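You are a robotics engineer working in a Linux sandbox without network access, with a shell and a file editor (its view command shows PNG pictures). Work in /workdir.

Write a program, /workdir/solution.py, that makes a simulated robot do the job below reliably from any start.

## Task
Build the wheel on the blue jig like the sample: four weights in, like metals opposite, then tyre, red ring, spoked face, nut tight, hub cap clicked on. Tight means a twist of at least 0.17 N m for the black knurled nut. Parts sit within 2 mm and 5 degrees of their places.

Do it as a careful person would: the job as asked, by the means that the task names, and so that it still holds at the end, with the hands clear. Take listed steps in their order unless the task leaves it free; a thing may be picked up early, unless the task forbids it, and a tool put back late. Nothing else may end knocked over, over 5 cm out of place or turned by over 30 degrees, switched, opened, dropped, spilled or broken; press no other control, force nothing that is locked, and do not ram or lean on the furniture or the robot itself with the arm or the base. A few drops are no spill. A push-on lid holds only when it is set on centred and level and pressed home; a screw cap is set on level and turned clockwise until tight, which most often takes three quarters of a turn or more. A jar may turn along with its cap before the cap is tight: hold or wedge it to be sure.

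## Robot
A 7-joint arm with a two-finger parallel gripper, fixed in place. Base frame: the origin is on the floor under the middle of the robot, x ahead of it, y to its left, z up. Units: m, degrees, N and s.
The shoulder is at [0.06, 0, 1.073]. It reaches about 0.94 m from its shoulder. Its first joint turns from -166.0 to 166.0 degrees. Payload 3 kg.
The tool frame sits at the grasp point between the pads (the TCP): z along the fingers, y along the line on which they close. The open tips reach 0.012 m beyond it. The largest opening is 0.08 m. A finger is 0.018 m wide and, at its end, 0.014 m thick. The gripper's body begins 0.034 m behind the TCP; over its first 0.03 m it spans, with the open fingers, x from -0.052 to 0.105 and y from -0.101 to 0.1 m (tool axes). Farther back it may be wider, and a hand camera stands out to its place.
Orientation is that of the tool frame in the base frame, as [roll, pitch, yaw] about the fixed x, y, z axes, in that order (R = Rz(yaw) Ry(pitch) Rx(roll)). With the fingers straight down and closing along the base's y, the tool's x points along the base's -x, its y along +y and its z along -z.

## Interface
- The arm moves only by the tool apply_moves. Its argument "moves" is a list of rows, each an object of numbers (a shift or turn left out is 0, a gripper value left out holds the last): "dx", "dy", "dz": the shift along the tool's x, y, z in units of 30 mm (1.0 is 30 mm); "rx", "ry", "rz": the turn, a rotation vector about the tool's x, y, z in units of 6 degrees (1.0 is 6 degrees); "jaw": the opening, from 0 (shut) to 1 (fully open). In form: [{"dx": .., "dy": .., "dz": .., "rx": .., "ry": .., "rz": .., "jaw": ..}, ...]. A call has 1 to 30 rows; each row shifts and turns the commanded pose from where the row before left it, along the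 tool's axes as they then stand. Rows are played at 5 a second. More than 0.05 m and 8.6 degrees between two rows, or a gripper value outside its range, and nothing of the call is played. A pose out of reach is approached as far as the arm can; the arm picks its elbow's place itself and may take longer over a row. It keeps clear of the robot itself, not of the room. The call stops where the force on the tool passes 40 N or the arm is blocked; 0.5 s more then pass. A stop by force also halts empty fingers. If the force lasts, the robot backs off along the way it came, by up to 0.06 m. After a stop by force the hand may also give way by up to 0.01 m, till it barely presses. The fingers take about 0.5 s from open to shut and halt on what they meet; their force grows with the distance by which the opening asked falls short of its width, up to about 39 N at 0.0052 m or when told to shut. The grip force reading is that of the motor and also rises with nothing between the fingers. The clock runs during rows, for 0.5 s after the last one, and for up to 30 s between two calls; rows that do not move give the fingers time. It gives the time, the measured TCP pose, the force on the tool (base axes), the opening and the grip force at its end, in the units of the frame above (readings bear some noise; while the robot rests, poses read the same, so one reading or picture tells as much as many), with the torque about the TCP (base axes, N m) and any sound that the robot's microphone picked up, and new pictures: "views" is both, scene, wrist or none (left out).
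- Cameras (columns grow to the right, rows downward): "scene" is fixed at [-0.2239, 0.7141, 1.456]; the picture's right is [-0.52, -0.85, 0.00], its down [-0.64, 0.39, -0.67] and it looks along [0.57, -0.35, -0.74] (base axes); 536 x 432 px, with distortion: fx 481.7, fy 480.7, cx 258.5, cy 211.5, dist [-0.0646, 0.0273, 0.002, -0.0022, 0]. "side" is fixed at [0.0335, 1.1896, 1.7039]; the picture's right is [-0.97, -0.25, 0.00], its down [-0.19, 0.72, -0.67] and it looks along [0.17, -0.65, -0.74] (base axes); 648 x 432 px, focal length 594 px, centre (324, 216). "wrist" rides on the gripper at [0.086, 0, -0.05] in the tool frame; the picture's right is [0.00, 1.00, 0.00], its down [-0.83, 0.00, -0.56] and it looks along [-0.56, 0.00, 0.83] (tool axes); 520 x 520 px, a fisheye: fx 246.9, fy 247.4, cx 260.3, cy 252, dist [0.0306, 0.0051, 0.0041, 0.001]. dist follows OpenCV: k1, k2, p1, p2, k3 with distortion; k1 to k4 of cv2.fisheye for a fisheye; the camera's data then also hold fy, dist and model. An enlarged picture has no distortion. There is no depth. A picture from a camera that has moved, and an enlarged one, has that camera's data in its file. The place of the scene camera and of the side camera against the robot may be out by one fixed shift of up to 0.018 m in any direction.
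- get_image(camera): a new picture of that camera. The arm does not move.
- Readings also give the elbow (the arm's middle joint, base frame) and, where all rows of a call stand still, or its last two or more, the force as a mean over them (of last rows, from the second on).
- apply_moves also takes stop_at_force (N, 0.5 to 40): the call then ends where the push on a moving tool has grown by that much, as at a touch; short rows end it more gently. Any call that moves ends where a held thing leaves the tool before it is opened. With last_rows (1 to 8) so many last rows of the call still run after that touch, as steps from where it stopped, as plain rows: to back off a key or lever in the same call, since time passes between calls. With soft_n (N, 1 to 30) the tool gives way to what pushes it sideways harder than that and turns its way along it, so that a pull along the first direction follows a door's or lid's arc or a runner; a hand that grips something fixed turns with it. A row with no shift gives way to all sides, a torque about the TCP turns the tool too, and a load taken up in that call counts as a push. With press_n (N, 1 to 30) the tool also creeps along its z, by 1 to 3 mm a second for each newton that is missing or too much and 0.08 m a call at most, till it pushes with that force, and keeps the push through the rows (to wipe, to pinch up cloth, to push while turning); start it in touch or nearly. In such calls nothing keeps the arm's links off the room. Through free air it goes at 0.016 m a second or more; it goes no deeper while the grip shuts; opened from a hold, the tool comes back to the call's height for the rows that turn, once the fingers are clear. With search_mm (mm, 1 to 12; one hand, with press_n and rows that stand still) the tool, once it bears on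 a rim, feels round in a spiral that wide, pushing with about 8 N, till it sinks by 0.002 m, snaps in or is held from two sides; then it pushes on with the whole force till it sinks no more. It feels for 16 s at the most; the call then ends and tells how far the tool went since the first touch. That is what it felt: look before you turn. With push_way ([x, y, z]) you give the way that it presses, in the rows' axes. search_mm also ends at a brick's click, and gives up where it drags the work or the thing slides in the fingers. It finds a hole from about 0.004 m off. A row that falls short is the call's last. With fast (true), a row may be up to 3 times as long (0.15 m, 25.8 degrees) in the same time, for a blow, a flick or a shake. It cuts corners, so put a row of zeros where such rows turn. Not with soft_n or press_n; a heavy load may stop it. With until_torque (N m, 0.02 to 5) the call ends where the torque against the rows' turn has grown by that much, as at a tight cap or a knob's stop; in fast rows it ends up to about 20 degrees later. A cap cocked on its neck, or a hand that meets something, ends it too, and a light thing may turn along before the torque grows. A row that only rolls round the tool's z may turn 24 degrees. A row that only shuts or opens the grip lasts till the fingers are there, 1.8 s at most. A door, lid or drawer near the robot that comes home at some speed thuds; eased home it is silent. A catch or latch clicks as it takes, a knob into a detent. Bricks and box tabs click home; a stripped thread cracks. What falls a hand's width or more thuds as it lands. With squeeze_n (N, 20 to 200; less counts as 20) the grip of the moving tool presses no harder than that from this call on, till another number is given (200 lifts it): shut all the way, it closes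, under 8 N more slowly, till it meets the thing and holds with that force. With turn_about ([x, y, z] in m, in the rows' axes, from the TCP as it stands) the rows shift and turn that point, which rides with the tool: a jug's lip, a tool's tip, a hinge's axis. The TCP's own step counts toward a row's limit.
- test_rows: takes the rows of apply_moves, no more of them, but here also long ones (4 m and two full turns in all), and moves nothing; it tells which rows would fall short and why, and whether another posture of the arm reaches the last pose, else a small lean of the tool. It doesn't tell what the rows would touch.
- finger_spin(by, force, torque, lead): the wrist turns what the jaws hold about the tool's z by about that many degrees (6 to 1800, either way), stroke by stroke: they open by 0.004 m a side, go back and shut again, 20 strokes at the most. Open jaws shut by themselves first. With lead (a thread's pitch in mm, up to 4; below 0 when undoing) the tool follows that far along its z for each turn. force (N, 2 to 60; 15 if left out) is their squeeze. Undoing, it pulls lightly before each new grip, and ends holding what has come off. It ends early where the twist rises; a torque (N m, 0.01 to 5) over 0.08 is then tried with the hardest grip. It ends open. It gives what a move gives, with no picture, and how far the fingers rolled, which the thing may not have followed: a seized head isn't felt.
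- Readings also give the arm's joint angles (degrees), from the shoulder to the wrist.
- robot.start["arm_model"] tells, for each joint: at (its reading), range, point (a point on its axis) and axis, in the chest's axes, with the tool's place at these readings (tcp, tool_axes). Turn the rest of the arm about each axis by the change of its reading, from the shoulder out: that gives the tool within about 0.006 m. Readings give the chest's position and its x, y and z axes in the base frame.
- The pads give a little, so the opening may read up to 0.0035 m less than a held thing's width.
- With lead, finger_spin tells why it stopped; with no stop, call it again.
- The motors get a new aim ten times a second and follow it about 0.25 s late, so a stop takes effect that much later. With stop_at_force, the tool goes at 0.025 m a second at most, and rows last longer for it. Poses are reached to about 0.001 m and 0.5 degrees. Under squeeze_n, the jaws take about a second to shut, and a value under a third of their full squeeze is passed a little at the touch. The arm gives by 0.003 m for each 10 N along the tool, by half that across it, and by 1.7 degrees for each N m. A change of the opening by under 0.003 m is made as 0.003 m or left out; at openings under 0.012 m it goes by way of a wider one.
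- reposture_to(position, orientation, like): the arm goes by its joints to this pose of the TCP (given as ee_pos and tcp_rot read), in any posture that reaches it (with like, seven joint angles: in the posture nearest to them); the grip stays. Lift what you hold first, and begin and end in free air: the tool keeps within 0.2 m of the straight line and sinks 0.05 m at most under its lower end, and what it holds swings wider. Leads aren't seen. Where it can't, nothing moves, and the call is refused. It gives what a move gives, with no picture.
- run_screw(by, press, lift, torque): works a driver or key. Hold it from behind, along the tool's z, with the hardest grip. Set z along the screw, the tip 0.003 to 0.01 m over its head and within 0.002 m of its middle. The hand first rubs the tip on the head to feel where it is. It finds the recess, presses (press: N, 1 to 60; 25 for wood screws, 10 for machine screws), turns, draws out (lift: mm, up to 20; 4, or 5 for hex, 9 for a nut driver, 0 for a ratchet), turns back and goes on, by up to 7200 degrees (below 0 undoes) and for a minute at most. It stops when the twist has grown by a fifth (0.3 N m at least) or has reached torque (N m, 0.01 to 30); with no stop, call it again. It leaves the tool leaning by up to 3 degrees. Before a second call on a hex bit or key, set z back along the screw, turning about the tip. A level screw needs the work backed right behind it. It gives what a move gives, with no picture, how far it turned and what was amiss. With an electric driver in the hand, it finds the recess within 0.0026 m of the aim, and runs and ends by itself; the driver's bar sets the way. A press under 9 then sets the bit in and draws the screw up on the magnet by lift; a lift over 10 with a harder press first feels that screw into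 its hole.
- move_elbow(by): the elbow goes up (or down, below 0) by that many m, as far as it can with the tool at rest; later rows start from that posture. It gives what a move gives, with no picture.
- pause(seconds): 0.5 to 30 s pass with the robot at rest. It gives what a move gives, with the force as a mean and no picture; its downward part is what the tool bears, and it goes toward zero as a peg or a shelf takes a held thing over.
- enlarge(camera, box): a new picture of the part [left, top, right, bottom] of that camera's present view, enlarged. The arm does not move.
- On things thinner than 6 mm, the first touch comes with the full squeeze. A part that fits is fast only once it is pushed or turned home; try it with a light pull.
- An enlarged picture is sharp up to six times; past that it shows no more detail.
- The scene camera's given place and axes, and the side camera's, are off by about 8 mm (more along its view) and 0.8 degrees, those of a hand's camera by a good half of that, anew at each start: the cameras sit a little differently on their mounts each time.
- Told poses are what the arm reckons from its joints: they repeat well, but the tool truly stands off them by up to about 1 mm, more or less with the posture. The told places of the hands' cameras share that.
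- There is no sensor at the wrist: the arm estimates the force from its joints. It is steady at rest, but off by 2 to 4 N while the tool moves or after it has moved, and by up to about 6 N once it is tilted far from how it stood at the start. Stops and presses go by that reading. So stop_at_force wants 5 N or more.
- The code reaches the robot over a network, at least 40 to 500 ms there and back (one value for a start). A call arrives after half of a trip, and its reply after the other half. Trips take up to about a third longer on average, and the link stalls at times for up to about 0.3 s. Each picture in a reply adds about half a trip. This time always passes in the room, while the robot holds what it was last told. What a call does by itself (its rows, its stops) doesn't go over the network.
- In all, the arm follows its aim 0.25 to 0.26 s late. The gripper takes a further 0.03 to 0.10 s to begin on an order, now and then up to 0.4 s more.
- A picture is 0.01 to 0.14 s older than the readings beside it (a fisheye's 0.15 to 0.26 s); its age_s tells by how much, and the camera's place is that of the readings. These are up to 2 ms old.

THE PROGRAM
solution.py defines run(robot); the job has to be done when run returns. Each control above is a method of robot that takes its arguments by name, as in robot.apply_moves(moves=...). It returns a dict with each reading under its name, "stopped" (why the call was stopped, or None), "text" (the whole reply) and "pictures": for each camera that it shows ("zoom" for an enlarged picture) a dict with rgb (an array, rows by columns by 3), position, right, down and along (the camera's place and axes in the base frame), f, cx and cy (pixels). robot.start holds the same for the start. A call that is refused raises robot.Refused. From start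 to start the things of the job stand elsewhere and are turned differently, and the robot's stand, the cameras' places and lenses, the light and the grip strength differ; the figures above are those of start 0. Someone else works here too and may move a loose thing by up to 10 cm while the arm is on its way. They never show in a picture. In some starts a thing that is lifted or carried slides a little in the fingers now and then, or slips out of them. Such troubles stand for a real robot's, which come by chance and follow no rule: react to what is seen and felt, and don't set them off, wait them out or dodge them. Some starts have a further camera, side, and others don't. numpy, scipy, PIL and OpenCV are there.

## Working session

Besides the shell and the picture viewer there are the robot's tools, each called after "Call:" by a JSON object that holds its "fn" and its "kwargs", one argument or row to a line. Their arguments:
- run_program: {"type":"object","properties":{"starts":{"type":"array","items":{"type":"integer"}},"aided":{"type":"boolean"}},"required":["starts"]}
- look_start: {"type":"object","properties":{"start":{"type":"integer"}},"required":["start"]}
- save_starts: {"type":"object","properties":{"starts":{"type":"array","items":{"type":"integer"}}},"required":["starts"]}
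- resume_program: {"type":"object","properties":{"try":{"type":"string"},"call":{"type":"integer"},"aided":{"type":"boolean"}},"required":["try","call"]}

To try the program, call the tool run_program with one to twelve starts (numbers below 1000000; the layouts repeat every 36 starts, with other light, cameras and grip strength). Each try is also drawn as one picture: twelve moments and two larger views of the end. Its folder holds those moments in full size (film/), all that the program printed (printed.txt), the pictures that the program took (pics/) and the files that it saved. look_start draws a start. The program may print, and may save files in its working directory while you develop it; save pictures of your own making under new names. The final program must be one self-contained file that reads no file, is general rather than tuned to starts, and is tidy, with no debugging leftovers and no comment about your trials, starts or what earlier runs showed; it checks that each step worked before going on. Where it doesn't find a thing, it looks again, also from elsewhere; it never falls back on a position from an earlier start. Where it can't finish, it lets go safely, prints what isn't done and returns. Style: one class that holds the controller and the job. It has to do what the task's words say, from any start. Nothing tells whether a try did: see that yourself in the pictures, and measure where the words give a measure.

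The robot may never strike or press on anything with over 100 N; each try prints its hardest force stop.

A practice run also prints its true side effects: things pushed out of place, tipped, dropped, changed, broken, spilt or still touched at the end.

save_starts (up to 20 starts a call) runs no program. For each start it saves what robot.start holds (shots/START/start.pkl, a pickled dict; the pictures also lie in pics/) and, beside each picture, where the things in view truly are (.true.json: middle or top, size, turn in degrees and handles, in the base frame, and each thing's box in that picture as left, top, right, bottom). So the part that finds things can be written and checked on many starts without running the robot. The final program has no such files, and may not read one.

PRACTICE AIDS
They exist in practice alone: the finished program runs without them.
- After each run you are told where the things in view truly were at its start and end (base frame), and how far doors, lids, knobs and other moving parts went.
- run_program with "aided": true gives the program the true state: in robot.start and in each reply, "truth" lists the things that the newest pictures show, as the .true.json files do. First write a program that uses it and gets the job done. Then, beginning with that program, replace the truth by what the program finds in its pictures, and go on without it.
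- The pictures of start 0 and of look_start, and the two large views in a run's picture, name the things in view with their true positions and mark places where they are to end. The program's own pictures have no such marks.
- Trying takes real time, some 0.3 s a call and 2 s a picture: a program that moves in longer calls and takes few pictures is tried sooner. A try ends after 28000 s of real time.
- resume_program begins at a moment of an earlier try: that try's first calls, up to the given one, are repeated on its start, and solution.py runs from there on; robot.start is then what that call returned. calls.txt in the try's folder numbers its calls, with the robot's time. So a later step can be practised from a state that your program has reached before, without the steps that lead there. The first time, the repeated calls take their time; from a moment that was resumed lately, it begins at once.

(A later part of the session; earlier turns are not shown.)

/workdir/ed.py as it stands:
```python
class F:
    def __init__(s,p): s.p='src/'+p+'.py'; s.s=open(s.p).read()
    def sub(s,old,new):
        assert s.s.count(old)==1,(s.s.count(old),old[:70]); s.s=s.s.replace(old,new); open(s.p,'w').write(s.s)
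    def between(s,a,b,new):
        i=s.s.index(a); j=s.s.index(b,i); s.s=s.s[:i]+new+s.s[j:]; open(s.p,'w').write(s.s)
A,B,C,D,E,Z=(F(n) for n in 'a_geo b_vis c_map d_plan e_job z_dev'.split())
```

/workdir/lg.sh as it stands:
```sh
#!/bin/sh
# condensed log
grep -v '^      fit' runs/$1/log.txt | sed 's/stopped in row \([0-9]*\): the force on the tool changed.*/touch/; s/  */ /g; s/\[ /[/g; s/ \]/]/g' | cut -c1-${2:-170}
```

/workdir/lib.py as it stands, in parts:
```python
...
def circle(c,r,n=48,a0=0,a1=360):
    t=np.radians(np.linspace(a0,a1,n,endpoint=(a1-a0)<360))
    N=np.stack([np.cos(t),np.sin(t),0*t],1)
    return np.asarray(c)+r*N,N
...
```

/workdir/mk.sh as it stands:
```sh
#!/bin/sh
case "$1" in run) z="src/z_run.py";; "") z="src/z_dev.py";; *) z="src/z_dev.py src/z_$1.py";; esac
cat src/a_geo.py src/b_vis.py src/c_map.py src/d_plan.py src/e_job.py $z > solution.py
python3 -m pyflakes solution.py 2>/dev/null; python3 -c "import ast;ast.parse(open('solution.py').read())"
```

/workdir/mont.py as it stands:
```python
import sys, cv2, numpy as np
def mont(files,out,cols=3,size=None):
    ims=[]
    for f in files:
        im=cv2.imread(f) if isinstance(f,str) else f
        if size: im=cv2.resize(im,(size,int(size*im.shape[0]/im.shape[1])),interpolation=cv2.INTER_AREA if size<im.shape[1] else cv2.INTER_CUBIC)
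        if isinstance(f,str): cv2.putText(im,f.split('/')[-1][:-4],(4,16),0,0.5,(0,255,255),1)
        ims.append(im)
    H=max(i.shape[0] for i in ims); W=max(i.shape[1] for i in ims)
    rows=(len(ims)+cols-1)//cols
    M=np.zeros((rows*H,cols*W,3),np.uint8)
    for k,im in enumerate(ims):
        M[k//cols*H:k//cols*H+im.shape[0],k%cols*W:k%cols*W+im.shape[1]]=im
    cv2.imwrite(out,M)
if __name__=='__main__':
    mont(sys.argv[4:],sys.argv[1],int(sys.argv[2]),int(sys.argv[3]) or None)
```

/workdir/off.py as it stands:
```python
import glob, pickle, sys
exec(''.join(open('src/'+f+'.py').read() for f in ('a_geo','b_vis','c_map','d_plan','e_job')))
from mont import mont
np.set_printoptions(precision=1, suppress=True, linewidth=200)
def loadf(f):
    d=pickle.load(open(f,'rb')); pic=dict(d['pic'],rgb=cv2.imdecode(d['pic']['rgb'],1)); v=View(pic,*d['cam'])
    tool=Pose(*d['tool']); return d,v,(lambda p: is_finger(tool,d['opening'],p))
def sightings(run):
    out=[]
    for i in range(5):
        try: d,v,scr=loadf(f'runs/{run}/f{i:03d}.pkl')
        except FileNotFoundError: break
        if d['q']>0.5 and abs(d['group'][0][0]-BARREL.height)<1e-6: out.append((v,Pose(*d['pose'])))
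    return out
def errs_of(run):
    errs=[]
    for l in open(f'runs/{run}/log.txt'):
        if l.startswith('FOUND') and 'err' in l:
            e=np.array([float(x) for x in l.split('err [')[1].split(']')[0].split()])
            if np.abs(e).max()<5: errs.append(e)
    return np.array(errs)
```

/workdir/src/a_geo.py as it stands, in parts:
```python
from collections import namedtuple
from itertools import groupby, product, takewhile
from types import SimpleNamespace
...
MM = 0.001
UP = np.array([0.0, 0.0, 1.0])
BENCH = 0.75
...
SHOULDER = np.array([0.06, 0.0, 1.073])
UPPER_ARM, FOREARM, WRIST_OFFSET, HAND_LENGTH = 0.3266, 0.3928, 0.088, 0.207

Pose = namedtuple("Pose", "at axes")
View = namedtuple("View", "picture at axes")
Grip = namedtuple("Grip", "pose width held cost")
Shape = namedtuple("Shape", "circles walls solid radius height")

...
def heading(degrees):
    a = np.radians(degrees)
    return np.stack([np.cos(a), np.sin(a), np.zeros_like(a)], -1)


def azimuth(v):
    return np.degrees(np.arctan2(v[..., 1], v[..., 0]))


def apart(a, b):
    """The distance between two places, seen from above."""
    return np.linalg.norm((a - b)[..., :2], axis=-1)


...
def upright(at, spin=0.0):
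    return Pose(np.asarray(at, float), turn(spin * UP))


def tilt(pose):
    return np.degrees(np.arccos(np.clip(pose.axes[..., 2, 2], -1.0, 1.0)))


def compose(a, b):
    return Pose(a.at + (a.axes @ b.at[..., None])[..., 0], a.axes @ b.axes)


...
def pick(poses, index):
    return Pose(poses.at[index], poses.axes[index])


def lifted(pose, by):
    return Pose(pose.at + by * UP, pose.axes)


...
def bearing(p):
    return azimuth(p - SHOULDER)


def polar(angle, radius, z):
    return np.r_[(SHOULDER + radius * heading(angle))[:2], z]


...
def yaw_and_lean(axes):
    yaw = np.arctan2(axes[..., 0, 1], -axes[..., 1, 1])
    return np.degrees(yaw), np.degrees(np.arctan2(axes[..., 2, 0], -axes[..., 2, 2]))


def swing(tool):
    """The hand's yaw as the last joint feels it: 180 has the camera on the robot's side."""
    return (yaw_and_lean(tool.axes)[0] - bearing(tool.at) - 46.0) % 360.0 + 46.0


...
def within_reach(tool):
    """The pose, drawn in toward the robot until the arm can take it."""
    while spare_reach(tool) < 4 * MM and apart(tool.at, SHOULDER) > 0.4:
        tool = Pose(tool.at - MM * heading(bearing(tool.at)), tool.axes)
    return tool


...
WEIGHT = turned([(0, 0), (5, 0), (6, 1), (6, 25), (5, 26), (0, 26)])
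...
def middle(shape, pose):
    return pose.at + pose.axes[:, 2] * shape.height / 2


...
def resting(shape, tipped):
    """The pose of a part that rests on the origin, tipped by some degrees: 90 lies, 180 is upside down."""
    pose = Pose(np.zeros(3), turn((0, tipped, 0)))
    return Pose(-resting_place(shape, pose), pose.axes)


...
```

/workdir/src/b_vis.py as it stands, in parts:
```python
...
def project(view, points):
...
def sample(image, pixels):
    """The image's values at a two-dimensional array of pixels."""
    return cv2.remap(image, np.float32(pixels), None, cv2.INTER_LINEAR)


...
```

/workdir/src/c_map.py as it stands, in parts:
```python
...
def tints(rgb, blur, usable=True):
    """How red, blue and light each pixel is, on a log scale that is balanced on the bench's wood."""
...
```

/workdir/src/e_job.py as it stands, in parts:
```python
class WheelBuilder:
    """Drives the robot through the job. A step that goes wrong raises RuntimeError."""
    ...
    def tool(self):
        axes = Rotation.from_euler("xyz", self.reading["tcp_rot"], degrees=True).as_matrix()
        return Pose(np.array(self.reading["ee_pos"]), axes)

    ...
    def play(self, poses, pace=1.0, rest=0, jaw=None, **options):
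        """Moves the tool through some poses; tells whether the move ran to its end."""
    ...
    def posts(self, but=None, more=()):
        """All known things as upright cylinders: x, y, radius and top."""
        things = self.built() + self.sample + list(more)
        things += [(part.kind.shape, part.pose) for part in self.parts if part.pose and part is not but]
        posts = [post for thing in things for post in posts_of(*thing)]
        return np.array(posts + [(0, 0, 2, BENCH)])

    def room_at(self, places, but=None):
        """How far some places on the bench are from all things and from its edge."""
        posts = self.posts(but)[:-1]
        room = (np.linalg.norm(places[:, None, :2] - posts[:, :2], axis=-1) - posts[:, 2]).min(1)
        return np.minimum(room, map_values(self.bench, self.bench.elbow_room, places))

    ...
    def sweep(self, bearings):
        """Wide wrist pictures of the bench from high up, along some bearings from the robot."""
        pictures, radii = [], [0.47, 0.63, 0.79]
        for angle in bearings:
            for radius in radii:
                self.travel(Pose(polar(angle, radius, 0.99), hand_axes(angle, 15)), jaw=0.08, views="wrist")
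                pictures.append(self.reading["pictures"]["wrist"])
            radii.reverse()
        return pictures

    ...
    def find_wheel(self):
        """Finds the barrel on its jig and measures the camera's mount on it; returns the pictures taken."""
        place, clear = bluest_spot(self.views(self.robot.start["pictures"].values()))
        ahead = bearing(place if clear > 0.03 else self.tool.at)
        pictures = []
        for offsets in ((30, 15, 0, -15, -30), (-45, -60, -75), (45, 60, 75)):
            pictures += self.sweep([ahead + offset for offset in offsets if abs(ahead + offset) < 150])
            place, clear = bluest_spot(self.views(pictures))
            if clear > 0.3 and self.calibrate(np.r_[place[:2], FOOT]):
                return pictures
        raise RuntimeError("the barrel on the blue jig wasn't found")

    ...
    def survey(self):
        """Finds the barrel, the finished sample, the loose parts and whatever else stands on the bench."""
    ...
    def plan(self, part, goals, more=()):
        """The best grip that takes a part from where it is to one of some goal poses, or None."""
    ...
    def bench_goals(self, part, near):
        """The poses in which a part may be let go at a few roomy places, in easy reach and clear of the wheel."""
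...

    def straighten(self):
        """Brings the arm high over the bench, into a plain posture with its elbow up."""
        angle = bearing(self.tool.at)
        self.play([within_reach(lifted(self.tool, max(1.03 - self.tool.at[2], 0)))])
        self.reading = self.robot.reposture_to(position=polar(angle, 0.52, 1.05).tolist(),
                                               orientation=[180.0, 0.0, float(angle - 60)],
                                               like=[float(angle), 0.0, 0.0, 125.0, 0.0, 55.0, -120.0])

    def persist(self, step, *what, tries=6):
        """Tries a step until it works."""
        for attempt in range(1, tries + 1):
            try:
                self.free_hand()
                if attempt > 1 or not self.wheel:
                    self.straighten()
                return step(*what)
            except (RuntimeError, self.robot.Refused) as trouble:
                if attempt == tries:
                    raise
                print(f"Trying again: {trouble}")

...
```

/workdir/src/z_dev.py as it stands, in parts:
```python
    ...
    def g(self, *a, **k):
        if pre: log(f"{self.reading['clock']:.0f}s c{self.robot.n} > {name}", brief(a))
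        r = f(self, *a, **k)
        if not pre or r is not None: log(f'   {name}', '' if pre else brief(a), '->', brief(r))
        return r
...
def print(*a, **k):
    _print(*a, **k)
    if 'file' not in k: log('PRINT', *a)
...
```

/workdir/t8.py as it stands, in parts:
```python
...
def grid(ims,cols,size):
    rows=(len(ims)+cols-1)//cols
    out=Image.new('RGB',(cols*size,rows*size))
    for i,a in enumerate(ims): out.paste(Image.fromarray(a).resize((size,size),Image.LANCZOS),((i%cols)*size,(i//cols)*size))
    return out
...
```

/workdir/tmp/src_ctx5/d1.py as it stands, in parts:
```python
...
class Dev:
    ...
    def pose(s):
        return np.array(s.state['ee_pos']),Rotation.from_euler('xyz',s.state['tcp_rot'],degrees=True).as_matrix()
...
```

```bash
cd /workdir && cat > e10.py <<'EOF'
from ed import *
E.between('''    def straighten(self):''','''    def persist''','''    def reposture(self, angle, radius, z, swung=180.0):
        """Goes by the joints to a place round the robot, with the fingers down and the elbow up."""
        first = min(angle, 150.0)
        self.reading = self.robot.reposture_to(position=polar(angle, radius, z).tolist(),
                                               orientation=[180.0, 0.0, angle + swung],
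                                               like=[first, 0.0, angle - first, 120.0, 0.0, 60.0, 180.0 - swung])

    def straighten(self):
        """Brings the arm into a plain posture high over the bench; one that is hooked round the mast backs out."""
        angle = float(bearing(self.tool.at) + 150) % 360 - 150
        self.play([within_reach(lifted(self.tool, max(1.03 - self.tool.at[2], 0)))])
        for detour in [[]] + [ROUND_THE_MAST] * (angle > 100):
            with suppress(self.robot.Refused):
                for place in detour:
                    self.reposture(*place)
                return self.reposture(min(angle, 70.0), 0.52, 1.05, 300.0)

''')
A.sub('''from itertools''','''from contextlib import suppress
from itertools''')
A.sub('''0.3266, 0.3928, 0.088, 0.207
''','''0.3266, 0.3928, 0.088, 0.207

# The bearings that the mast on the robot's stand leaves free, and a way (bearing, radius, height) from behind it.
FREE_BEARINGS = (-150, 112)
ROUND_THE_MAST = [(180.0, 0.5, 1.15), (180.0, 0.2, 1.42), (70.0, 0.2, 1.42)]
''')
E.sub('''        for angle in bearings:
''','''        for angle in (angle for angle in bearings if FREE_BEARINGS[0] < angle < FREE_BEARINGS[1]):
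''')
E.sub('''[ahead + offset for offset in offsets if abs(ahead + offset) < 150]''','''[ahead + offset for offset in offsets]''')
EOF
python3 e10.py; sh mk.sh
cat >> off.py <<'EOF'
def load(run):
    d=pickle.load(open(f'runs/{run}/survey.pkl','rb')); b=WheelBuilder(SimpleNamespace(start=pickle.load(open('shots/0/start.pkl','rb'))))
    b.bench=SimpleNamespace(**d['bench']); b.wheel=Pose(*d['wheel'])
    for p,q in zip(b.parts,d['parts']): p.pose=q and Pose(*q)
    return b
def picture(b):
    h=b.bench.heights; im=np.zeros(h.shape+(3,),np.uint8)+60
    cols={16:(0,200,0),24:(0,200,200),34:(0,140,255),46:(0,0,255),60:(200,0,200),80:(255,0,0),110:(255,200,0),160:(255,255,255)}
    for k,c in cols.items(): im[np.abs(h/MM-k)<0.5]=c
    im[(b.bench.elbow_room==0)&(h==0)]=20
    im=cv2.resize(im,None,fx=3,fy=3,interpolation=cv2.INTER_NEAREST); o=b.bench.grid[0,0,:2]
    for x,y,r,t in b.posts()[:-1]: cv2.circle(im,tuple(np.int32((np.array([x,y])-o)/MM)),int(r/MM),(255,255,255),1)
    cv2.circle(im,tuple(np.int32((SHOULDER[:2]-o)/MM)),890,(150,150,150),1)
    c=np.int32((b.wheel.at[:2]-o)/MM); im=cv2.copyMakeBorder(im,600,600,600,600,0)
    return im[c[1]+600-300:c[1]+600+300,c[0]+600-450:c[0]+600+250][::-1].copy()
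def show(x):
    if not x: return 'None'
    a = compose(x.start, x.grip.pose); g = compose(x.goal, x.grip.pose)
    return f'cost {x.cost:.0f} (grip {x.grip.cost:.0f}) w {x.grip.width:.0f} lean {yaw_and_lean(a.axes)[1]:.0f}>{yaw_and_lean(g.axes)[1]:.0f} sw {swing(a):.0f}>{swing(g):.0f} tilt {tilt(x.start):.0f}>{tilt(x.goal):.0f} to {x.goal.at[:2]/MM}'
EOF
cat > t49.py <<'EOF'
exec(open('off.py').read())
b=load('038_start129')
for p in b.parts[:3]: p.pose=compose(b.wheel,p.seat); b.stack.append((WEIGHT,p.seat))
b.parts[8].pose=None
w=b.parts[3]
d,v,s=loadf('runs/038_start129/f065.pkl'); pose=Pose(*d['pose']); print(azimuth(pose.axes[:,2])-bearing(pose.at))
place=np.r_[middle(WEIGHT,pose)[:2],BENCH]
for rel in range(0,180,15):
    w.pose=compose(upright(place,bearing(place)+rel),resting(WEIGHT,90))
    goals=b.bench_goals(w,place); up=pick(goals,np.abs(tilt(goals)-90)>45)
    print(rel,show(b.plan(w,goals)),'||',show(b.plan(w,up)))
mont([picture(b)],'tmp/m.png',1,700)
EOF
python3 t49.py
```

```text
29.217211525626922
0 cost 40 (grip 2) w 12 lean -31>51 sw 180>298 tilt 90>8 to [203.  604.8] || cost 40 (grip 2) w 12 lean -31>51 sw 180>298 tilt 90>8 to [203.  604.8]
15 cost 60 (grip 1) w 26 lean 2>20 sw 285>298 tilt 90>90 to [208.1 592.7] || None
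30 cost 60 (grip 1) w 26 lean 2>20 sw 300>298 tilt 90>90 to [208.1 592.7] || None
45 cost 43 (grip 4) w 12 lean 50>-32 sw 225>309 tilt 90>8 to [146.3 594.1] || cost 43 (grip 4) w 12 lean 50>-32 sw 225>309 tilt 90>8 to [146.3 594.1]
60 cost 43 (grip 4) w 12 lean 50>-32 sw 240>309 tilt 90>8 to [146.3 594.1] || cost 43 (grip 4) w 12 lean 50>-32 sw 240>309 tilt 90>8 to [146.3 594.1]
75 cost 41 (grip 2) w 12 lean -31>51 sw 75>298 tilt 90>8 to [203.  604.8] || cost 41 (grip 2) w 12 lean -31>51 sw 75>298 tilt 90>8 to [203.  604.8]
90 cost 41 (grip 2) w 12 lean -31>51 sw 90>298 tilt 90>8 to [203.  604.8] || cost 41 (grip 2) w 12 lean -31>51 sw 90>298 tilt 90>8 to [203.  604.8]
105 cost 41 (grip 2) w 12 lean -31>51 sw 105>298 tilt 90>8 to [203.  604.8] || cost 41 (grip 2) w 12 lean -31>51 sw 105>298 tilt 90>8 to [203.  604.8]
120 cost 41 (grip 2) w 12 lean -31>51 sw 120>298 tilt 90>8 to [203.  604.8] || cost 41 (grip 2) w 12 lean -31>51 sw 120>298 tilt 90>8 to [203.  604.8]
135 cost 41 (grip 2) w 12 lean -31>51 sw 135>298 tilt 90>8 to [203.  604.8] || cost 41 (grip 2) w 12 lean -31>51 sw 135>298 tilt 90>8 to [203.  604.8]
150 cost 41 (grip 2) w 12 lean -31>51 sw 150>298 tilt 90>8 to [203.  604.8] || cost 41 (grip 2) w 12 lean -31>51 sw 150>298 tilt 90>8 to [203.  604.8]
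165 cost 40 (grip 2) w 12 lean -31>51 sw 165>298 tilt 90>8 to [203.  604.8] || cost 40 (grip 2) w 12 lean -31>51 sw 165>298 tilt 90>8 to [203.  604.8]
```

View /workdir/tmp/m.png

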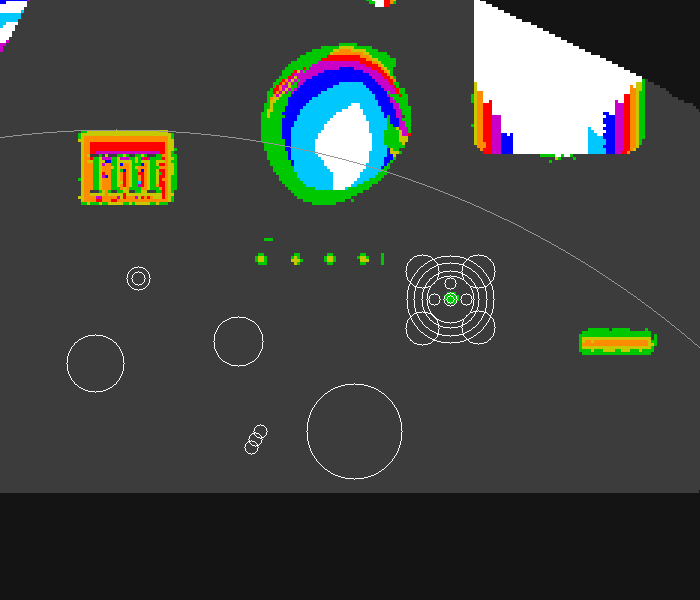

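```bash
cd /workdir && cat > e11.py <<'EOF'
from ed import *
E.between('''    def bench_goals(self, part, near):''','''        spots = []''','''    def bench_goals(self, part, near):
        """The poses in which a part may be let go at a few roomy places, in easy reach and clear of the wheel."""
        shape, grid = part.kind.shape, self.bench.grid[::4, ::4].reshape(-1, 3)
        moved, from_wheel, from_robot = (apart(grid, place) for place in (near, self.wheel.at, SHOULDER))
        merit = (np.minimum(self.room_at(grid, part), 0.09) - 0.1 * moved - 0.1 * from_wheel - 0.05 * (moved < 0.06)
                 - (np.abs(from_wheel - 0.3) > 0.13) - (np.abs(from_robot - 0.63) > 0.14))
''')
EOF
python3 e11.py; sh mk.sh; python3 t49.py | sed -n 3,4p
```

```text
15 cost 60 (grip 1) w 26 lean 2>20 sw 285>300 tilt 90>90 to [225.4 653.8] || None
30 cost 60 (grip 1) w 26 lean 2>20 sw 300>300 tilt 90>90 to [232.1 628.7] || None
```

Call:
{"fn": "run_program", "kwargs": {
  "starts": [130,143,1013,1075,152,153,154,155],
  "aided": true
}}

```text
start 130: the program ran to its end; ended at 457 s after 303 calls; force stops 0; side effects: none; picture: runs/049_start130/film.png
truly, at the start (base frame, m): brass wheel weight middle [0.225, 0.712, 0.763], turned 81.0 degrees; brass wheel weight middle [0.138, 0.668, 0.763], turned -169.0 degrees; steel wheel weight middle [0.15, 0.59, 0.763], turned 118.0 degrees; steel wheel weight middle [0.078, 0.629, 0.763], turned 110.0 degrees; knobbly crawler tyre middle [0.243, 0.6, 0.768], turned 11.0 degrees; red bead ring middle [0.098, 0.744, 0.754], turned 112.0 degrees; spoked wheel face middle [0.008, 0.695, 0.754], turned -94.0 degrees; black knurled nut middle [0.453, 0.584, 0.757], turned 42.0 degrees; yellow hub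 cap middle [0.375, 0.595, 0.755], turned 13.0 degrees
truly, at the end (base frame, m): brass wheel weight middle [0.411, 0.721, 0.794], turned 71.0 degrees; brass wheel weight middle [0.379, 0.72, 0.794], turned 171.0 degrees; steel wheel weight middle [0.395, 0.736, 0.794], turned -180.0 degrees; steel wheel weight middle [0.395, 0.704, 0.794], turned -4.0 degrees; knobbly crawler tyre middle [0.394, 0.72, 0.794], turned -2.0 degrees; red bead ring middle [0.394, 0.72, 0.812], turned 63.0 degrees; spoked wheel face middle [0.394, 0.72, 0.816], turned -105.0 degrees; black knurled nut middle [0.395, 0.72, 0.827], turned -34.0 degrees; yellow hub cap middle [0.395, 0.72, 0.836], turned -22.0 degrees; grey rim barrel middle [0.395, 0.72, 0.799], turned 0.0 degrees; wooden weight block middle [0.257, 0.758, 0.756], turned 0.0 degrees; sample sign middle [0.56, 0.675, 0.763], turned 0.0 degrees; finished sample wheel middle [0.56, 0.77, 0.788], turned 0.0 degrees; steel parts dish middle [0.28, 0.885, 0.771], turned 0.0 degrees; parts scale tare button middle [0.555, 0.884, 0.769], slid to -0.0 (shut 0.0, open 0.002); parts scale middle [0.5, 0.97, 0.759], turned 0.0 degrees
truly, parts that move: brake knob turns from -120 (shut) to 120 (open) degrees: -0 at the start, -0 to -0 on the way, -0 at the end; throttle rate knob turns from -120 (shut) to 120 (open) degrees: -0 at the start, -0 to -0 on the way, -0 at the end; parts scale tare button slides from 0 (shut) to 2 (open) mm: -0 at the start, -0 to -0 on the way, -0 at the end
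The wheel is built.

start 143: the program ran to its end; ended at 703 s after 370 calls; force stops 3, the hardest at 48 N; side effects: none; picture: runs/049_start143/film.png
truly, at the start (base frame, m): brass wheel weight middle [0.604, 0.37, 0.763], turned -11.0 degrees; brass wheel weight middle [0.576, 0.274, 0.763], turned -47.0 degrees; steel wheel weight middle [0.62, 0.249, 0.763], turned 116.0 degrees; steel wheel weight middle [0.516, 0.317, 0.763], turned 82.0 degrees; knobbly crawler tyre middle [0.57, 0.164, 0.768], turned -32.0 degrees; red bead ring middle [0.4, 0.307, 0.754], turned 86.0 degrees; spoked wheel face middle [0.507, 0.41, 0.754], turned -134.0 degrees; black knurled nut middle [0.612, 0.079, 0.757], turned 67.0 degrees; yellow hub cap middle [0.505, 0.232, 0.755], turned 32.0 degrees; brake knob middle [0.383, 0.7, 0.909], turned to -0.0 degrees (shut -120.0, open 120.0); steering rate knob middle [0.378, 0.721, 0.919], turned to -0.0 degrees (shut -120.0, open 120.0); throttle rate knob middle [0.397, 0.726, 0.919], turned to -0.0 degrees (shut -120.0, open 120.0); steering trim knob middle [0.373, 0.744, 0.929], turned to -0.0 degrees (shut -120.0, open 120.0); throttle trim knob middle [0.391, 0.748, 0.929], turned to -0.0 degrees (shut -120.0, open 120.0); fresh cell middle [0.56, 0.501, 0.759], turned -45.0 degrees; fresh cell middle [0.573, 0.488, 0.759], turned -45.0 degrees
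truly, at the end (base frame, m): brass wheel weight middle [0.707, 0.17, 0.794], turned -26.0 degrees; brass wheel weight middle [0.73, 0.148, 0.794], turned -49.0 degrees; steel wheel weight middle [0.729, 0.17, 0.794], turned 28.0 degrees; steel wheel weight middle [0.707, 0.148, 0.794], turned -25.0 degrees; knobbly crawler tyre middle [0.718, 0.16, 0.794], turned -26.0 degrees; red bead ring middle [0.718, 0.159, 0.812], turned 91.0 degrees; spoked wheel face middle [0.718, 0.159, 0.816], turned -111.0 degrees; black knurled nut middle [0.718, 0.159, 0.827], turned -69.0 degrees; yellow hub cap middle [0.718, 0.159, 0.836], turned 18.0 degrees; grey rim barrel middle [0.718, 0.159, 0.799], turned -45.0 degrees; wooden weight block middle [0.647, 0.284, 0.756], turned -45.0 degrees; sample sign middle [0.803, 0.011, 0.763], turned -45.0 degrees; finished sample wheel middle [0.87, 0.078, 0.788], turned -45.0 degrees; steel parts dish middle [0.753, 0.357, 0.771], turned -45.0 degrees; parts scale tare button middle [0.947, 0.162, 0.769], slid to -0.0 (shut 0.0, open 0.002); parts scale middle [0.969, 0.262, 0.759], turned -45.0 degrees
truly, parts that move: brake knob turns from -120 (shut) to 120 (open) degrees: -0 at the start, -0 to -0 on the way, -0 at the end; steering rate knob turns from -120 (shut) to 120 (open) degrees: -0 at the start, -0 to -0 on the way, -0 at the end; throttle rate knob turns from -120 (shut) to 120 (open) degrees: -0 at the start, -0 to -0 on the way, -0 at the end; steering trim knob turns from -120 (shut) to 120 (open) degrees: -0 at the start, -0 to -0 on the way, -0 at the end; throttle trim knob turns from -120 (shut) to 120 (open) degrees: -0 at the start, -0 to -0 on the way, -0 at the end; top amber parts case right latch turns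 from 0 (shut) to 90 (open) degrees: -0 at the start, -0 to -0 on the way, -0 at the end; middle amber parts case right latch turns from 0 (shut) to 90 (open) degrees: -0 at the start, -0 to -0 on the way, -0 at the end; parts scale tare button slides from 0 (shut) to 2 (open) mm: -0 at the start, -0 to -0 on the way, -0 at the end
Trying again: the tyre is no longer where it was
Trying again: the hand was stopped while it turned the nut
Trying again: the hand was stopped while it turned the nut
The wheel is built.

start 1013: the program ran to its end; ended at 569 s after 334 calls; force stops 0; side effects: none; picture: runs/049_start1013/film.png
truly, at the start (base frame, m): brass wheel weight middle [0.133, 0.659, 0.763], turned -107.0 degrees; brass wheel weight middle [0.147, 0.6, 0.763], turned 162.0 degrees; steel wheel weight middle [0.305, 0.602, 0.763], turned -27.0 degrees; steel wheel weight middle [0.206, 0.605, 0.763], turned 177.0 degrees; knobbly crawler tyre middle [0.26, 0.688, 0.768], turned -3.0 degrees; red bead ring middle [0.039, 0.628, 0.754], turned -93.0 degrees; spoked wheel face middle [0.129, 0.713, 0.754], turned -179.0 degrees; black knurled nut middle [0.147, 0.784, 0.757], turned -44.0 degrees; yellow hub cap middle [0.44, 0.686, 0.755], turned 101.0 degrees
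truly, at the end (base frame, m): brass wheel weight middle [0.379, 0.77, 0.794], turned -118.0 degrees; brass wheel weight middle [0.411, 0.77, 0.794], turned 171.0 degrees; steel wheel weight middle [0.396, 0.786, 0.794], turned 43.0 degrees; steel wheel weight middle [0.395, 0.755, 0.794], turned -116.0 degrees; knobbly crawler tyre middle [0.396, 0.77, 0.794], turned -11.0 degrees; red bead ring middle [0.395, 0.771, 0.812], turned -84.0 degrees; spoked wheel face middle [0.396, 0.771, 0.816], turned -164.0 degrees; black knurled nut middle [0.395, 0.77, 0.827], turned -86.0 degrees; yellow hub cap middle [0.395, 0.77, 0.836], turned 65.0 degrees; grey rim barrel middle [0.395, 0.77, 0.799], turned 0.0 degrees; wooden weight block middle [0.257, 0.808, 0.756], turned 0.0 degrees; sample sign middle [0.56, 0.725, 0.763], turned 0.0 degrees; finished sample wheel middle [0.56, 0.82, 0.788], turned 0.0 degrees; steel parts dish middle [0.28, 0.935, 0.771], turned 0.0 degrees; parts scale tare button middle [0.555, 0.934, 0.769], slid to -0.0 (shut 0.0, open 0.002); parts scale middle [0.5, 1.02, 0.759], turned 0.0 degrees
truly, parts that move: brake knob turns from -120 (shut) to 120 (open) degrees: -0 at the start, -0 to -0 on the way, -0 at the end; steering rate knob turns from -120 (shut) to 120 (open) degrees: -0 at the start, -0 to -0 on the way, -0 at the end; throttle rate knob turns from -120 (shut) to 120 (open) degrees: -0 at the start, -0 to -0 on the way, -0 at the end; steering trim knob turns from -120 (shut) to 120 (open) degrees: -0 at the start, -0 to -0 on the way, -0 at the end; throttle trim knob turns from -120 (shut) to 120 (open) degrees: -0 at the start, -0 to -0 on the way, -0 at the end; parts scale tare button slides from 0 (shut) to 2 (open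) mm: -0 at the start, -0 to -0 on the way, -0 at the end
The wheel is built.

start 1075: the program ran to its end; ended at 286 s after 177 calls; force stops 0; side effects: none; picture: runs/049_start1075/film.png
truly, at the start (base frame, m): brass wheel weight middle [0.077, 0.701, 0.763], turned 14.0 degrees; brass wheel weight middle [0.26, 0.581, 0.763], turned 165.0 degrees; steel wheel weight middle [0.204, 0.651, 0.763], turned -7.0 degrees; steel wheel weight middle [0.168, 0.671, 0.763], turned -42.0 degrees; knobbly crawler tyre middle [0.282, 0.663, 0.768], turned -8.0 degrees; red bead ring middle [0.067, 0.643, 0.754], turned 91.0 degrees; spoked wheel face middle [0.137, 0.76, 0.754], turned -11.0 degrees; black knurled nut middle [0.396, 0.805, 0.757], turned 133.0 degrees; yellow hub cap middle [0.307, 0.561, 0.755], turned -118.0 degrees
truly, at the end (base frame, m): brass wheel weight middle [0.077, 0.701, 0.763], turned 14.0 degrees; brass wheel weight middle [0.411, 0.72, 0.794], turned 154.0 degrees; steel wheel weight middle [0.204, 0.651, 0.763], turned -7.0 degrees; steel wheel weight middle [0.168, 0.671, 0.763], turned -42.0 degrees; knobbly crawler tyre middle [0.282, 0.663, 0.768], turned -8.0 degrees; red bead ring middle [0.067, 0.643, 0.754], turned 91.0 degrees; spoked wheel face middle [0.137, 0.76, 0.754], turned -11.0 degrees; black knurled nut middle [-0.009, 0.735, 0.757], turned -81.0 degrees; yellow hub cap middle [0.307, 0.561, 0.755], turned -118.0 degrees; fresh cell middle [0.079, 0.85, 0.759], turned 0.0 degrees; fresh cell middle [0.06, 0.85, 0.759], turned 0.0 degrees; fresh cell middle [0.098, 0.85, 0.759], turned 0.0 degrees; cell tray middle [0.07, 0.85, 0.759], turned 0.0 degrees; fresh cell middle [0.041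, 0.85, 0.759], turned 0.0 degrees; wooden weight block middle [0.257, 0.758, 0.756], turned 0.0 degrees; steel parts dish middle [0.28, 0.885, 0.771], turned 0.0 degrees
truly, parts that move: brake knob turns from -120 (shut) to 120 (open) degrees: -0 at the start, -0 to -0 on the way, -0 at the end; throttle rate knob turns from -120 (shut) to 120 (open) degrees: -0 at the start, -0 to -0 on the way, -0 at the end; steering rate knob turns from -120 (shut) to 120 (open) degrees: -0 at the start, -0 to -0 on the way, -0 at the end; parts scale tare button slides from 0 (shut) to 2 (open) mm: -0 at the start, -0 to -0 on the way, -0 at the end; card flap turns from -15 (shut) to 120 (open) degrees: -0 at the start, -0 to -0 on the way, -0 at the end
Trying again: the brass weight is no longer where it was
Trying again: the brass weight is no longer where it was
Trying again: the brass weight is no longer where it was
Trying again: the brass weight is no longer where it was
Trying again: the brass weight is no longer where it was
Giving up: the brass weight is no longer where it was
Not done: brass weight, steel weight, steel weight, tyre, red ring, spoked face, nut, hub cap

start 152: the program ran to its end; ended at 487 s after 310 calls; force stops 0; side effects: none; picture: runs/049_start152/film.png
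truly, at the start (base frame, m): brass wheel weight middle [0.21, 0.672, 0.763], turned -139.0 degrees; brass wheel weight middle [0.134, 0.513, 0.763], turned -141.0 degrees; steel wheel weight middle [0.187, 0.64, 0.763], turned 153.0 degrees; steel wheel weight middle [0.308, 0.708, 0.767], turned 0.0 degrees; knobbly crawler tyre middle [0.236, 0.543, 0.768], turned 10.0 degrees; red bead ring middle [0.064, 0.587, 0.754], turned -149.0 degrees; spoked wheel face middle [0.135, 0.705, 0.754], turned -25.0 degrees; black knurled nut middle [0.416, 0.745, 0.757], turned 15.0 degrees; yellow hub cap middle [0.427, 0.559, 0.755], turned -132.0 degrees; wooden weight block middle [0.257, 0.708, 0.756], turned 0.0 degrees; grey rim barrel middle [0.395, 0.67, 0.799], turned 0.0 degrees; fresh cell middle [0.098, 0.8, 0.759], turned 0.0 degrees; fresh cell middle [0.079, 0.8, 0.759], turned 0.0 degrees; fresh cell middle [0.06, 0.8, 0.759], turned 0.0 degrees; cell tray middle [0.07, 0.8, 0.759], turned 0.0 degrees; fresh cell middle [0.041, 0.8, 0.759], turned 0.0 degrees
truly, at the end (base frame, m): brass wheel weight middle [0.41, 0.67, 0.794], turned -155.0 degrees; brass wheel weight middle [0.379, 0.671, 0.794], turned -160.0 degrees; steel wheel weight middle [0.394, 0.654, 0.794], turned 47.0 degrees; steel wheel weight middle [0.395, 0.686, 0.794], turned -48.0 degrees; knobbly crawler tyre middle [0.394, 0.67, 0.794], turned -3.0 degrees; red bead ring middle [0.394, 0.67, 0.812], turned -178.0 degrees; spoked wheel face middle [0.394, 0.67, 0.816], turned -51.0 degrees; black knurled nut middle [0.395, 0.67, 0.827], turned -109.0 degrees; yellow hub cap middle [0.395, 0.67, 0.836], turned -94.0 degrees; grey rim barrel middle [0.395, 0.67, 0.799], turned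 0.0 degrees; wooden weight block middle [0.257, 0.708, 0.756], turned 0.0 degrees; sample sign middle [0.56, 0.625, 0.763], turned 0.0 degrees; finished sample wheel middle [0.56, 0.72, 0.788], turned 0.0 degrees; steel parts dish middle [0.28, 0.835, 0.771], turned 0.0 degrees; parts scale tare button middle [0.555, 0.834, 0.769], slid to -0.0 (shut 0.0, open 0.002); parts scale middle [0.5, 0.92, 0.759], turned 0.0 degrees
truly, parts that move: brake knob turns from -120 (shut) to 120 (open) degrees: -0 at the start, -0 to -0 on the way, -0 at the end; parts scale tare button slides from 0 (shut) to 2 (open) mm: -0 at the start, -0 to -0 on the way, -0 at the end
The wheel is built.

start 153: the program ran to its end; ended at 544 s after 332 calls; force stops 0; side effects: none; picture: runs/049_start153/film.png
truly, at the start (base frame, m): brass wheel weight middle [0.288, 0.684, 0.763], turned 67.0 degrees; brass wheel weight middle [0.14, 0.593, 0.763], turned -170.0 degrees; steel wheel weight middle [0.199, 0.542, 0.763], turned 127.0 degrees; steel wheel weight middle [0.264, 0.655, 0.763], turned 100.0 degrees; knobbly crawler tyre middle [0.281, 0.568, 0.768], turned -2.0 degrees; red bead ring middle [0.014, 0.59, 0.754], turned -39.0 degrees; spoked wheel face middle [0.135, 0.669, 0.754], turned 22.0 degrees; black knurled nut middle [0.485, 0.616, 0.757], turned 148.0 degrees; yellow hub cap middle [0.368, 0.502, 0.755], turned 4.0 degrees
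truly, at the end (base frame, m): brass wheel weight middle [0.411, 0.669, 0.794], turned 28.0 degrees; brass wheel weight middle [0.379, 0.671, 0.794], turned 169.0 degrees; steel wheel weight middle [0.395, 0.655, 0.794], turned 28.0 degrees; steel wheel weight middle [0.396, 0.686, 0.794], turned -8.0 degrees; knobbly crawler tyre middle [0.396, 0.67, 0.794], turned -4.0 degrees; red bead ring middle [0.396, 0.669, 0.812], turned -73.0 degrees; spoked wheel face middle [0.396, 0.67, 0.816], turned -5.0 degrees; black knurled nut middle [0.395, 0.67, 0.827], turned 92.0 degrees; yellow hub cap middle [0.395, 0.67, 0.836], turned 8.0 degrees; grey rim barrel middle [0.395, 0.67, 0.799], turned -2.0 degrees; wooden weight block middle [0.257, 0.708, 0.756], turned 0.0 degrees; sample sign middle [0.56, 0.625, 0.763], turned 0.0 degrees; finished sample wheel middle [0.56, 0.72, 0.788], turned 0.0 degrees; steel parts dish middle [0.28, 0.835, 0.771], turned 0.0 degrees; parts scale tare button middle [0.555, 0.834, 0.769], slid to -0.0 (shut 0.0, open 0.002); parts scale middle [0.5, 0.92, 0.759], turned 0.0 degrees
truly, parts that move: top amber parts case right latch turns from 0 (shut) to 90 (open) degrees: -0 at the start, -0 to -0 on the way, -0 at the end; parts scale tare button slides from 0 (shut) to 2 (open) mm: -0 at the start, -0 to -0 on the way, -0 at the end
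The wheel is built.

start 154: the program ran to its end; ended at 468 s after 302 calls; force stops 0; side effects: none; picture: runs/049_start154/film.png
truly, at the start (base frame, m): brass wheel weight middle [0.276, 0.592, 0.763], turned 124.0 degrees; brass wheel weight middle [0.374, 0.592, 0.763], turned 101.0 degrees; steel wheel weight middle [0.203, 0.511, 0.763], turned 126.0 degrees; steel wheel weight middle [0.264, 0.445, 0.763], turned -81.0 degrees; knobbly crawler tyre middle [0.375, 0.511, 0.768], turned 2.0 degrees; red bead ring middle [0.268, 0.523, 0.754], turned 65.0 degrees; spoked wheel face middle [0.144, 0.508, 0.754], turned -114.0 degrees; black knurled nut middle [0.197, 0.595, 0.757], turned -16.0 degrees; yellow hub cap middle [0.564, 0.486, 0.755], turned -53.0 degrees; brake knob middle [-0.124, 0.766, 0.909], turned to -0.0 degrees (shut -120.0, open 120.0)
truly, at the end (base frame, m): brass wheel weight middle [0.479, 0.62, 0.794], turned 120.0 degrees; brass wheel weight middle [0.511, 0.62, 0.794], turned 66.0 degrees; steel wheel weight middle [0.495, 0.605, 0.794], turned 30.0 degrees; steel wheel weight middle [0.495, 0.636, 0.794], turned -167.0 degrees; knobbly crawler tyre middle [0.496, 0.62, 0.794], turned 0.0 degrees; red bead ring middle [0.495, 0.62, 0.812], turned 50.0 degrees; spoked wheel face middle [0.495, 0.62, 0.816], turned -141.0 degrees; black knurled nut middle [0.495, 0.62, 0.827], turned -137.0 degrees; yellow hub cap middle [0.495, 0.62, 0.836], turned -44.0 degrees; grey rim barrel middle [0.495, 0.62, 0.799], turned 0.0 degrees; wooden weight block middle [0.357, 0.658, 0.756], turned 0.0 degrees; sample sign middle [0.66, 0.575, 0.763], turned 0.0 degrees; finished sample wheel middle [0.66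, 0.67, 0.788], turned 0.0 degrees; steel parts dish middle [0.38, 0.785, 0.771], turned 0.0 degrees; parts scale tare button middle [0.655, 0.784, 0.769], slid to -0.0 (shut 0.0, open 0.002); fresh cell middle [0.198, 0.75, 0.759], turned 0.0 degrees
truly, parts that move: brake knob turns from -120 (shut) to 120 (open) degrees: -0 at the start, -0 to -0 on the way, -0 at the end; top amber parts case right latch turns from 0 (shut) to 90 (open) degrees: -0 at the start, -0 to -0 on the way, -0 at the end; middle amber parts case right latch turns from 0 (shut) to 90 (open) degrees: -0 at the start, -0 to -0 on the way, -0 at the end; parts scale tare button slides from 0 (shut) to 2 (open) mm: -0 at the start, -0 to -0 on the way, -0 at the end
The wheel is built.

start 155: the program ran to its end; ended at 494 s after 331 calls; force stops 0; side effects: none; picture: runs/049_start155/film.png
truly, at the start (base frame, m): brass wheel weight middle [0.101, 0.727, 0.763], turned -67.0 degrees; brass wheel weight middle [0.217, 0.572, 0.763], turned 22.0 degrees; steel wheel weight middle [0.229, 0.71, 0.763], turned -7.0 degrees; steel wheel weight middle [0.283, 0.707, 0.763], turned -133.0 degrees; knobbly crawler tyre middle [0.295, 0.618, 0.768], turned 4.0 degrees; red bead ring middle [0.152, 0.556, 0.754], turned -27.0 degrees; spoked wheel face middle [0.18, 0.681, 0.754], turned 1.0 degrees; black knurled nut middle [0.091, 0.647, 0.757], turned 152.0 degrees; yellow hub cap middle [0.543, 0.632, 0.755], turned 54.0 degrees
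truly, at the end (base frame, m): brass wheel weight middle [0.38, 0.72, 0.794], turned -92.0 degrees; brass wheel weight middle [0.411, 0.72, 0.794], turned 15.0 degrees; steel wheel weight middle [0.395, 0.704, 0.794], turned -115.0 degrees; steel wheel weight middle [0.396, 0.736, 0.794], turned -67.0 degrees; knobbly crawler tyre middle [0.395, 0.72, 0.794], turned -6.0 degrees; red bead ring middle [0.395, 0.72, 0.812], turned -79.0 degrees; spoked wheel face middle [0.396, 0.72, 0.816], turned -102.0 degrees; black knurled nut middle [0.395, 0.72, 0.827], turned -137.0 degrees; yellow hub cap middle [0.395, 0.72, 0.836], turned 160.0 degrees; grey rim barrel middle [0.395, 0.72, 0.799], turned 0.0 degrees; wooden weight block middle [0.257, 0.758, 0.756], turned 0.0 degrees; sample sign middle [0.56, 0.675, 0.763], turned 0.0 degrees; finished sample wheel middle [0.56, 0.77, 0.788], turned 0.0 degrees; steel parts dish middle [0.28, 0.885, 0.771], turned 0.0 degrees; parts scale tare button middle [0.555, 0.884, 0.769], slid to -0.0 (shut 0.0, open 0.002); parts scale middle [0.5, 0.97, 0.759], turned 0.0 degrees
truly, parts that move: brake knob turns from -120 (shut) to 120 (open) degrees: -0 at the start, -0 to -0 on the way, -0 at the end; throttle rate knob turns from -120 (shut) to 120 (open) degrees: -0 at the start, -0 to -0 on the way, -0 at the end; steering rate knob turns from -120 (shut) to 120 (open) degrees: -0 at the start, -0 to -0 on the way, -0 at the end; throttle trim knob turns from -120 (shut) to 120 (open) degrees: -0 at the start, -0 to -0 on the way, -0 at the end; steering trim knob turns from -120 (shut) to 120 (open) degrees: -0 at the start, -0 to -0 on the way, -0 at the end; parts scale tare button slides from 0 (shut) to 2 (open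) mm: -0 at the start, -0 to -0 on the way, -0 at the end
Trying again: the arm didn't get where it was sent
Trying again: the nut slipped out of the fingers
The wheel is built.
```

```bash
cd /workdir && sh lg.sh 049_start1075 150 | grep -A14 -m1 "FOUND brass"; grep "fit " runs/049_start1075/log.txt | sed -n 34,48p | sed 's/  */ /g'; sh lg.sh 049_start155 200 | grep -B6 -A3 "didn't get"; sh lg.sh 049_start143 210 | grep -A40 "> screw_down" | grep -v "^FOUND\|plan\|sight"|head -24; sh lg.sh 049_start143 150 | grep FOUND | cut -c1-110; for s in 152 153 154 155 130; do sh lg.sh 049_start$s | grep FOUND | sed 's/FOUND \(\w*\) \(\[[^]]*\]\).*/\2/' | tr '\n' ' '; echo; done
```

```text
FOUND brass [-0. -0.2 -0.1] t0.5 f32 TRUE [16. 1. 27.8] t0 err [0. -1.2 0.2]
180s c108 > fit_part brass
 plan brass -> cost 1 w 12 held 10.1 lean 0>0 roll 0 sw 298>294 tilt 0>0
 sight brass 8 -> [77.2 700.4 750.] t0 0
PRINT Trying again: the brass weight is no longer where it was
188s c113 > fit_part brass
188s c113 > search 
 sight brass 14 -> [290.9 564.5 750.] t0 0
 sight brass 14 -> [77.3 700.3 750.] t0 0.8349
 sight brass 14 -> [77. 700.3 750.] t0 0.8883
FOUND brass [-302. -18.7 -31.2] t0.0 f38 TRUE [-318. -18. -3.2] t0 err [0. -0.7 0.]
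 plan brass -> cost 1 w 12 held 10.1 lean 0>0 roll 0 sw 302>294 tilt 0>0
 sight brass 8 -> [76.8 700.2 750.] t0 0
PRINT Trying again: the brass weight is no longer where it was
208s c126 > fit_part brass
 fit 33 q=0.84 n=156 d [ 0.2 0.2 -0. ] [-0.1 0. 0. ]
 fit 34 q=0.15 n=156 d [0. 0.9 1.3] [4.4 0. 0. ]
 fit 35 q=0.06 n=108 d [ 6. -8.9 0. ] [-0.1 0.1 -0. ]
 fit 36 q=0.09 n=116 d [-0. -0.4 -0.5] [ 1.1 -0. -0. ]
 fit 37 q=0.83 n=109 d [ 2.5 -0.6 0. ] [-0.1 0.1 -0. ]
 fit 38 q=0.89 n=87 d [ 2.2 -0.6 -0. ] [-0.2 0. -0. ]
 fit 39 q=0.84 n=157 d [-0.2 -0. 0.2] [-0.1 0. 0. ]
 fit 40 q=0.13 n=156 d [ 0. -0.6 0.7] [-3.3 -0. 0. ]
 fit 41 q=0.05 n=108 d [ 5.5 -7.9 4.1] [0. 0. 0.]
 fit 42 q=0.07 n=124 d [-0. -0.7 -0.7] [ 1. -0. -0.]
 fit 43 q=0.82 n=108 d [ 1.9 -0.6 -0.7] [-0.1 0.1 0. ]
 fit 44 q=0.89 n=87 d [ 1.8 -0.2 -0.2] [-0.1 0. 0. ]
 fit 45 q=0.83 n=156 d [-0.2 -0.3 -0.1] [-0.1 -0. 0. ]
 fit 46 q=0.08 n=157 d [ 0. -0.2 0.7] [-0.3 -0. 0. ]
 fit 47 q=0.05 n=108 d [ 5.3 -8.5 -0. ] [ 0. 0. -0.]
PRINT Trying again: the arm didn't get where it was sent
 sight tyre 14 -> [294. 618.4 750.] t0 0.6494
 sight tyre 14 -> [294.1 618.2 750.] t0 0.7051
 sight ring 14 -> [151.3 556.7 750.] t0 0.7403
430s c247 > screw_down nut
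stroke 36 lean 0 swings 370 90
 c271 {} at [718.7 159.7 836.1] F [-2.6, 4.0, 11.9] T [0.01, -0.39, 0.38] w 0.0237 40.3 
 c274 {} at [719.1 157.8 835.7] F [-1.6, 3.2, 9.9] T [-0.14, -0.32, 0.21] w 0.0239 39.9 
 c285 {} at [718.5 154.2 834.8] F [0.0, 1.2, 1.6] T [-0.15, -0.02, 0.07] w 0.0235 40.1 stopped in row 7: the force on the tool passed its limit at 40 N (the readings are from after the stop); the c 
twists 2 -2 0 2 8 10 0 30 27 1 5 31 34 n 13
PRINT Trying again: the hand was stopped while it turned the nut
539s c289 > fit_part nut
546s c293 > screw_down nut
stroke 36 lean 0 swings 370 90
 c298 {} at [720.2 159.4 835.1] F [-0.3, 2.0, 1.0] T [-0.37, -0.15, -0.03] w 0.0319 0.1 stopped in row 7: the force on the tool passed its limit at 40 N (the readings are from after the stop); the c 
 c318 {} at [710.2 145.2 839.4] F [-2.0, -2.9, 3.3] T [-0.11, 0.05, -0.01] w 0.0 30.5 stopped in row 9: the force on the tool passed its limit at 48 N (the readings are from after the stop); the c 
twists 27 1 5 31 34 12 -26 -12 18 18 22 11 9 33 20 n 23
PRINT Trying again: the hand was stopped while it turned the nut
611s c322 > fit_part nut
618s c326 > screw_down nut
stroke 36 lean 0 swings 370 90
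 screw_down -> True
twists -12 18 18 22 11 9 33 20 24 1 -3 19 35 14 -4 n 30
666s c349 > fit_part cap
 c362 {'stop_at_force': 25} at [719.7 157.9 847.] F [-8.9, -0.9, 20.9] T [-0.26, 0.17, 0.15] w 0.0188 39.2 ['heard: snap'] snap
PRINT The wheel is built.
mount [5.6 0.1 4.8 0.1 -0.2 -0.1] wheel [719. 159.2 765.2] cpu 66.447141891
FOUND brass [-0.1 -0. 0.] t0.4 f31 TRUE [9. -11.3 28.] t0 err [2. -0.1 -0.]
FOUND brass [0.2 -0.1 0.1] t1.2 f38 TRUE [-13.4 11.8 28.2] t0 err [2.2 -0.3 -0.2]
FOUND steel [-0.1 -0.4 0.3] t0.3 f46 TRUE [9.4 11.1 28.3] t0 err [1.9 -0.3 0.]
FOUND steel [0.4 0.3 -0.1] t0.4 f56 TRUE [-14.3 -10.6 28.] t0 err [3.1 -0.3 -0.1]
FOUND tyre [-172.2 -9.3 -26.] t0.0 f59 TRUE [-174.3 -9.6 2.] t0 err [2. 0.3 0.]
FOUND tyre [0.5 -0.1 -0.1] t0.4 f70 TRUE [-2.3 0.4 28.] t0 err [2.7 -0.6 -0.1]
FOUND ring [0. -0.5 -0.1] t0.5 f78 TRUE [-2. -0.3 46.1] t0 err [2.1 -0.2 -0.]
FOUND face [-0.4 -0.2 0.6] t0.5 f86 TRUE [-2.8 -0.6 50.2] t0 err [2.4 0.3 0.6]
FOUND nut [0.3 -0.4 0.1] t0.4 f94 TRUE [-1. 0.6 61.4] t0 err [1.3 -1. 0.]
FOUND nut [0.4 -0.3 0.1] t0.6 f98 TRUE [-2. 0.6 61.4] t0 err [2.4 -1. 0.]
FOUND nut [0.4 -0.3 0.1] t0.8 f102 TRUE [-1. 0.6 61.4] t0 err [1.4 -1. 0.]
FOUND cap [0.3 -0.5 0.1] t0.3 f110 TRUE [-1. -0.2 70.8] t0 err [1.3 -0.3 -0.7]
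[-0.2 -0.5 -0.1] [0.2 -0.3 0.1] [0.1 0.2 0.1] [0.1 0.1 -0.] [-0.7 -0.1 -0.] [-0.5 0.9 0.7] [0.1 -0.4 0.5] [0.3 0.5 -0.1] [0.3 0.4 -0.1] 
[0.1 -0.2 0.] [0.4 0. -0.] [0.6 0. 0.1] [0.1 0.3 0.] [-0.1 0.3 0.] [0.2 -0.2 -0.1] [-0.2 -0. 0.5] [-0.5 0.3 -0.] [-0.6 0.3 -0.1] 
[-0.1 -0.2 0.] [0.9 -0.3 -0.] [0.5 -0.3 0.] [-0. -0.1 0.1] [0.6 -0.3 0.1] [0.1 -0.1 -0.1] [0. 0.2 0.4] [0.1 -0.1 0.1] [0.1 -0.1 -0.1] 
[0.1 0.2 -0.] [-0. 0.1 0.] [0.1 0.2 0.] [-0.1 -0. -0.] [0.3 -0.2 -0.1] [0.8 -0.2 -0.1] [-0.5 -0.3 0.5] [-107.1 -8.2 -70.9] [-0.4 0.2 -0.1] [-0.4 0.1 -0.1] 
[-0. -0.2 -0.1] [0.7 0.3 0.1] [-0.1 -0.2 0.2] [0.1 0. 0.1] [-0.6 -0.6 0.] [-0.3 -0.4 -0.1] [-0.5 -0.1 0.2] [0.6 0.1 0.] [0.8 0.1 0.] 
```

```bash
cd /workdir && cat > t50.py <<'EOF'
exec(open('off.py').read())
ims=[]
for n in (33,37,38):
    d,v,s=loadf(f'runs/049_start1075/f{n:03d}.pkl'); pose=Pose(*d['pose'])
    top = project(v, pose.at + WEIGHT.height * UP + 3 * MM * heading(np.arange(0, 360, 15)))[None]
    print(n,sample(v.picture['rgb'],top).mean((0,1)),[round(float(sample(t,top).mean()),2) for t in tints(v.picture['rgb'],1.5)])
    ims.append(v.picture['rgb'][...,::-1].copy())
mont(ims,'tmp/m.png',3,400)
EOF
python3 t50.py; sh mk.sh verb
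```

```text
33 [182.4 171.1  76.5] [-0.05, -0.16, 0.93]
37 [235.6 229.3 108.9] [-0.02, -0.8, 1.07]
38 [234.4 231.3 113.9] [-0.07, -0.75, 1.12]
```

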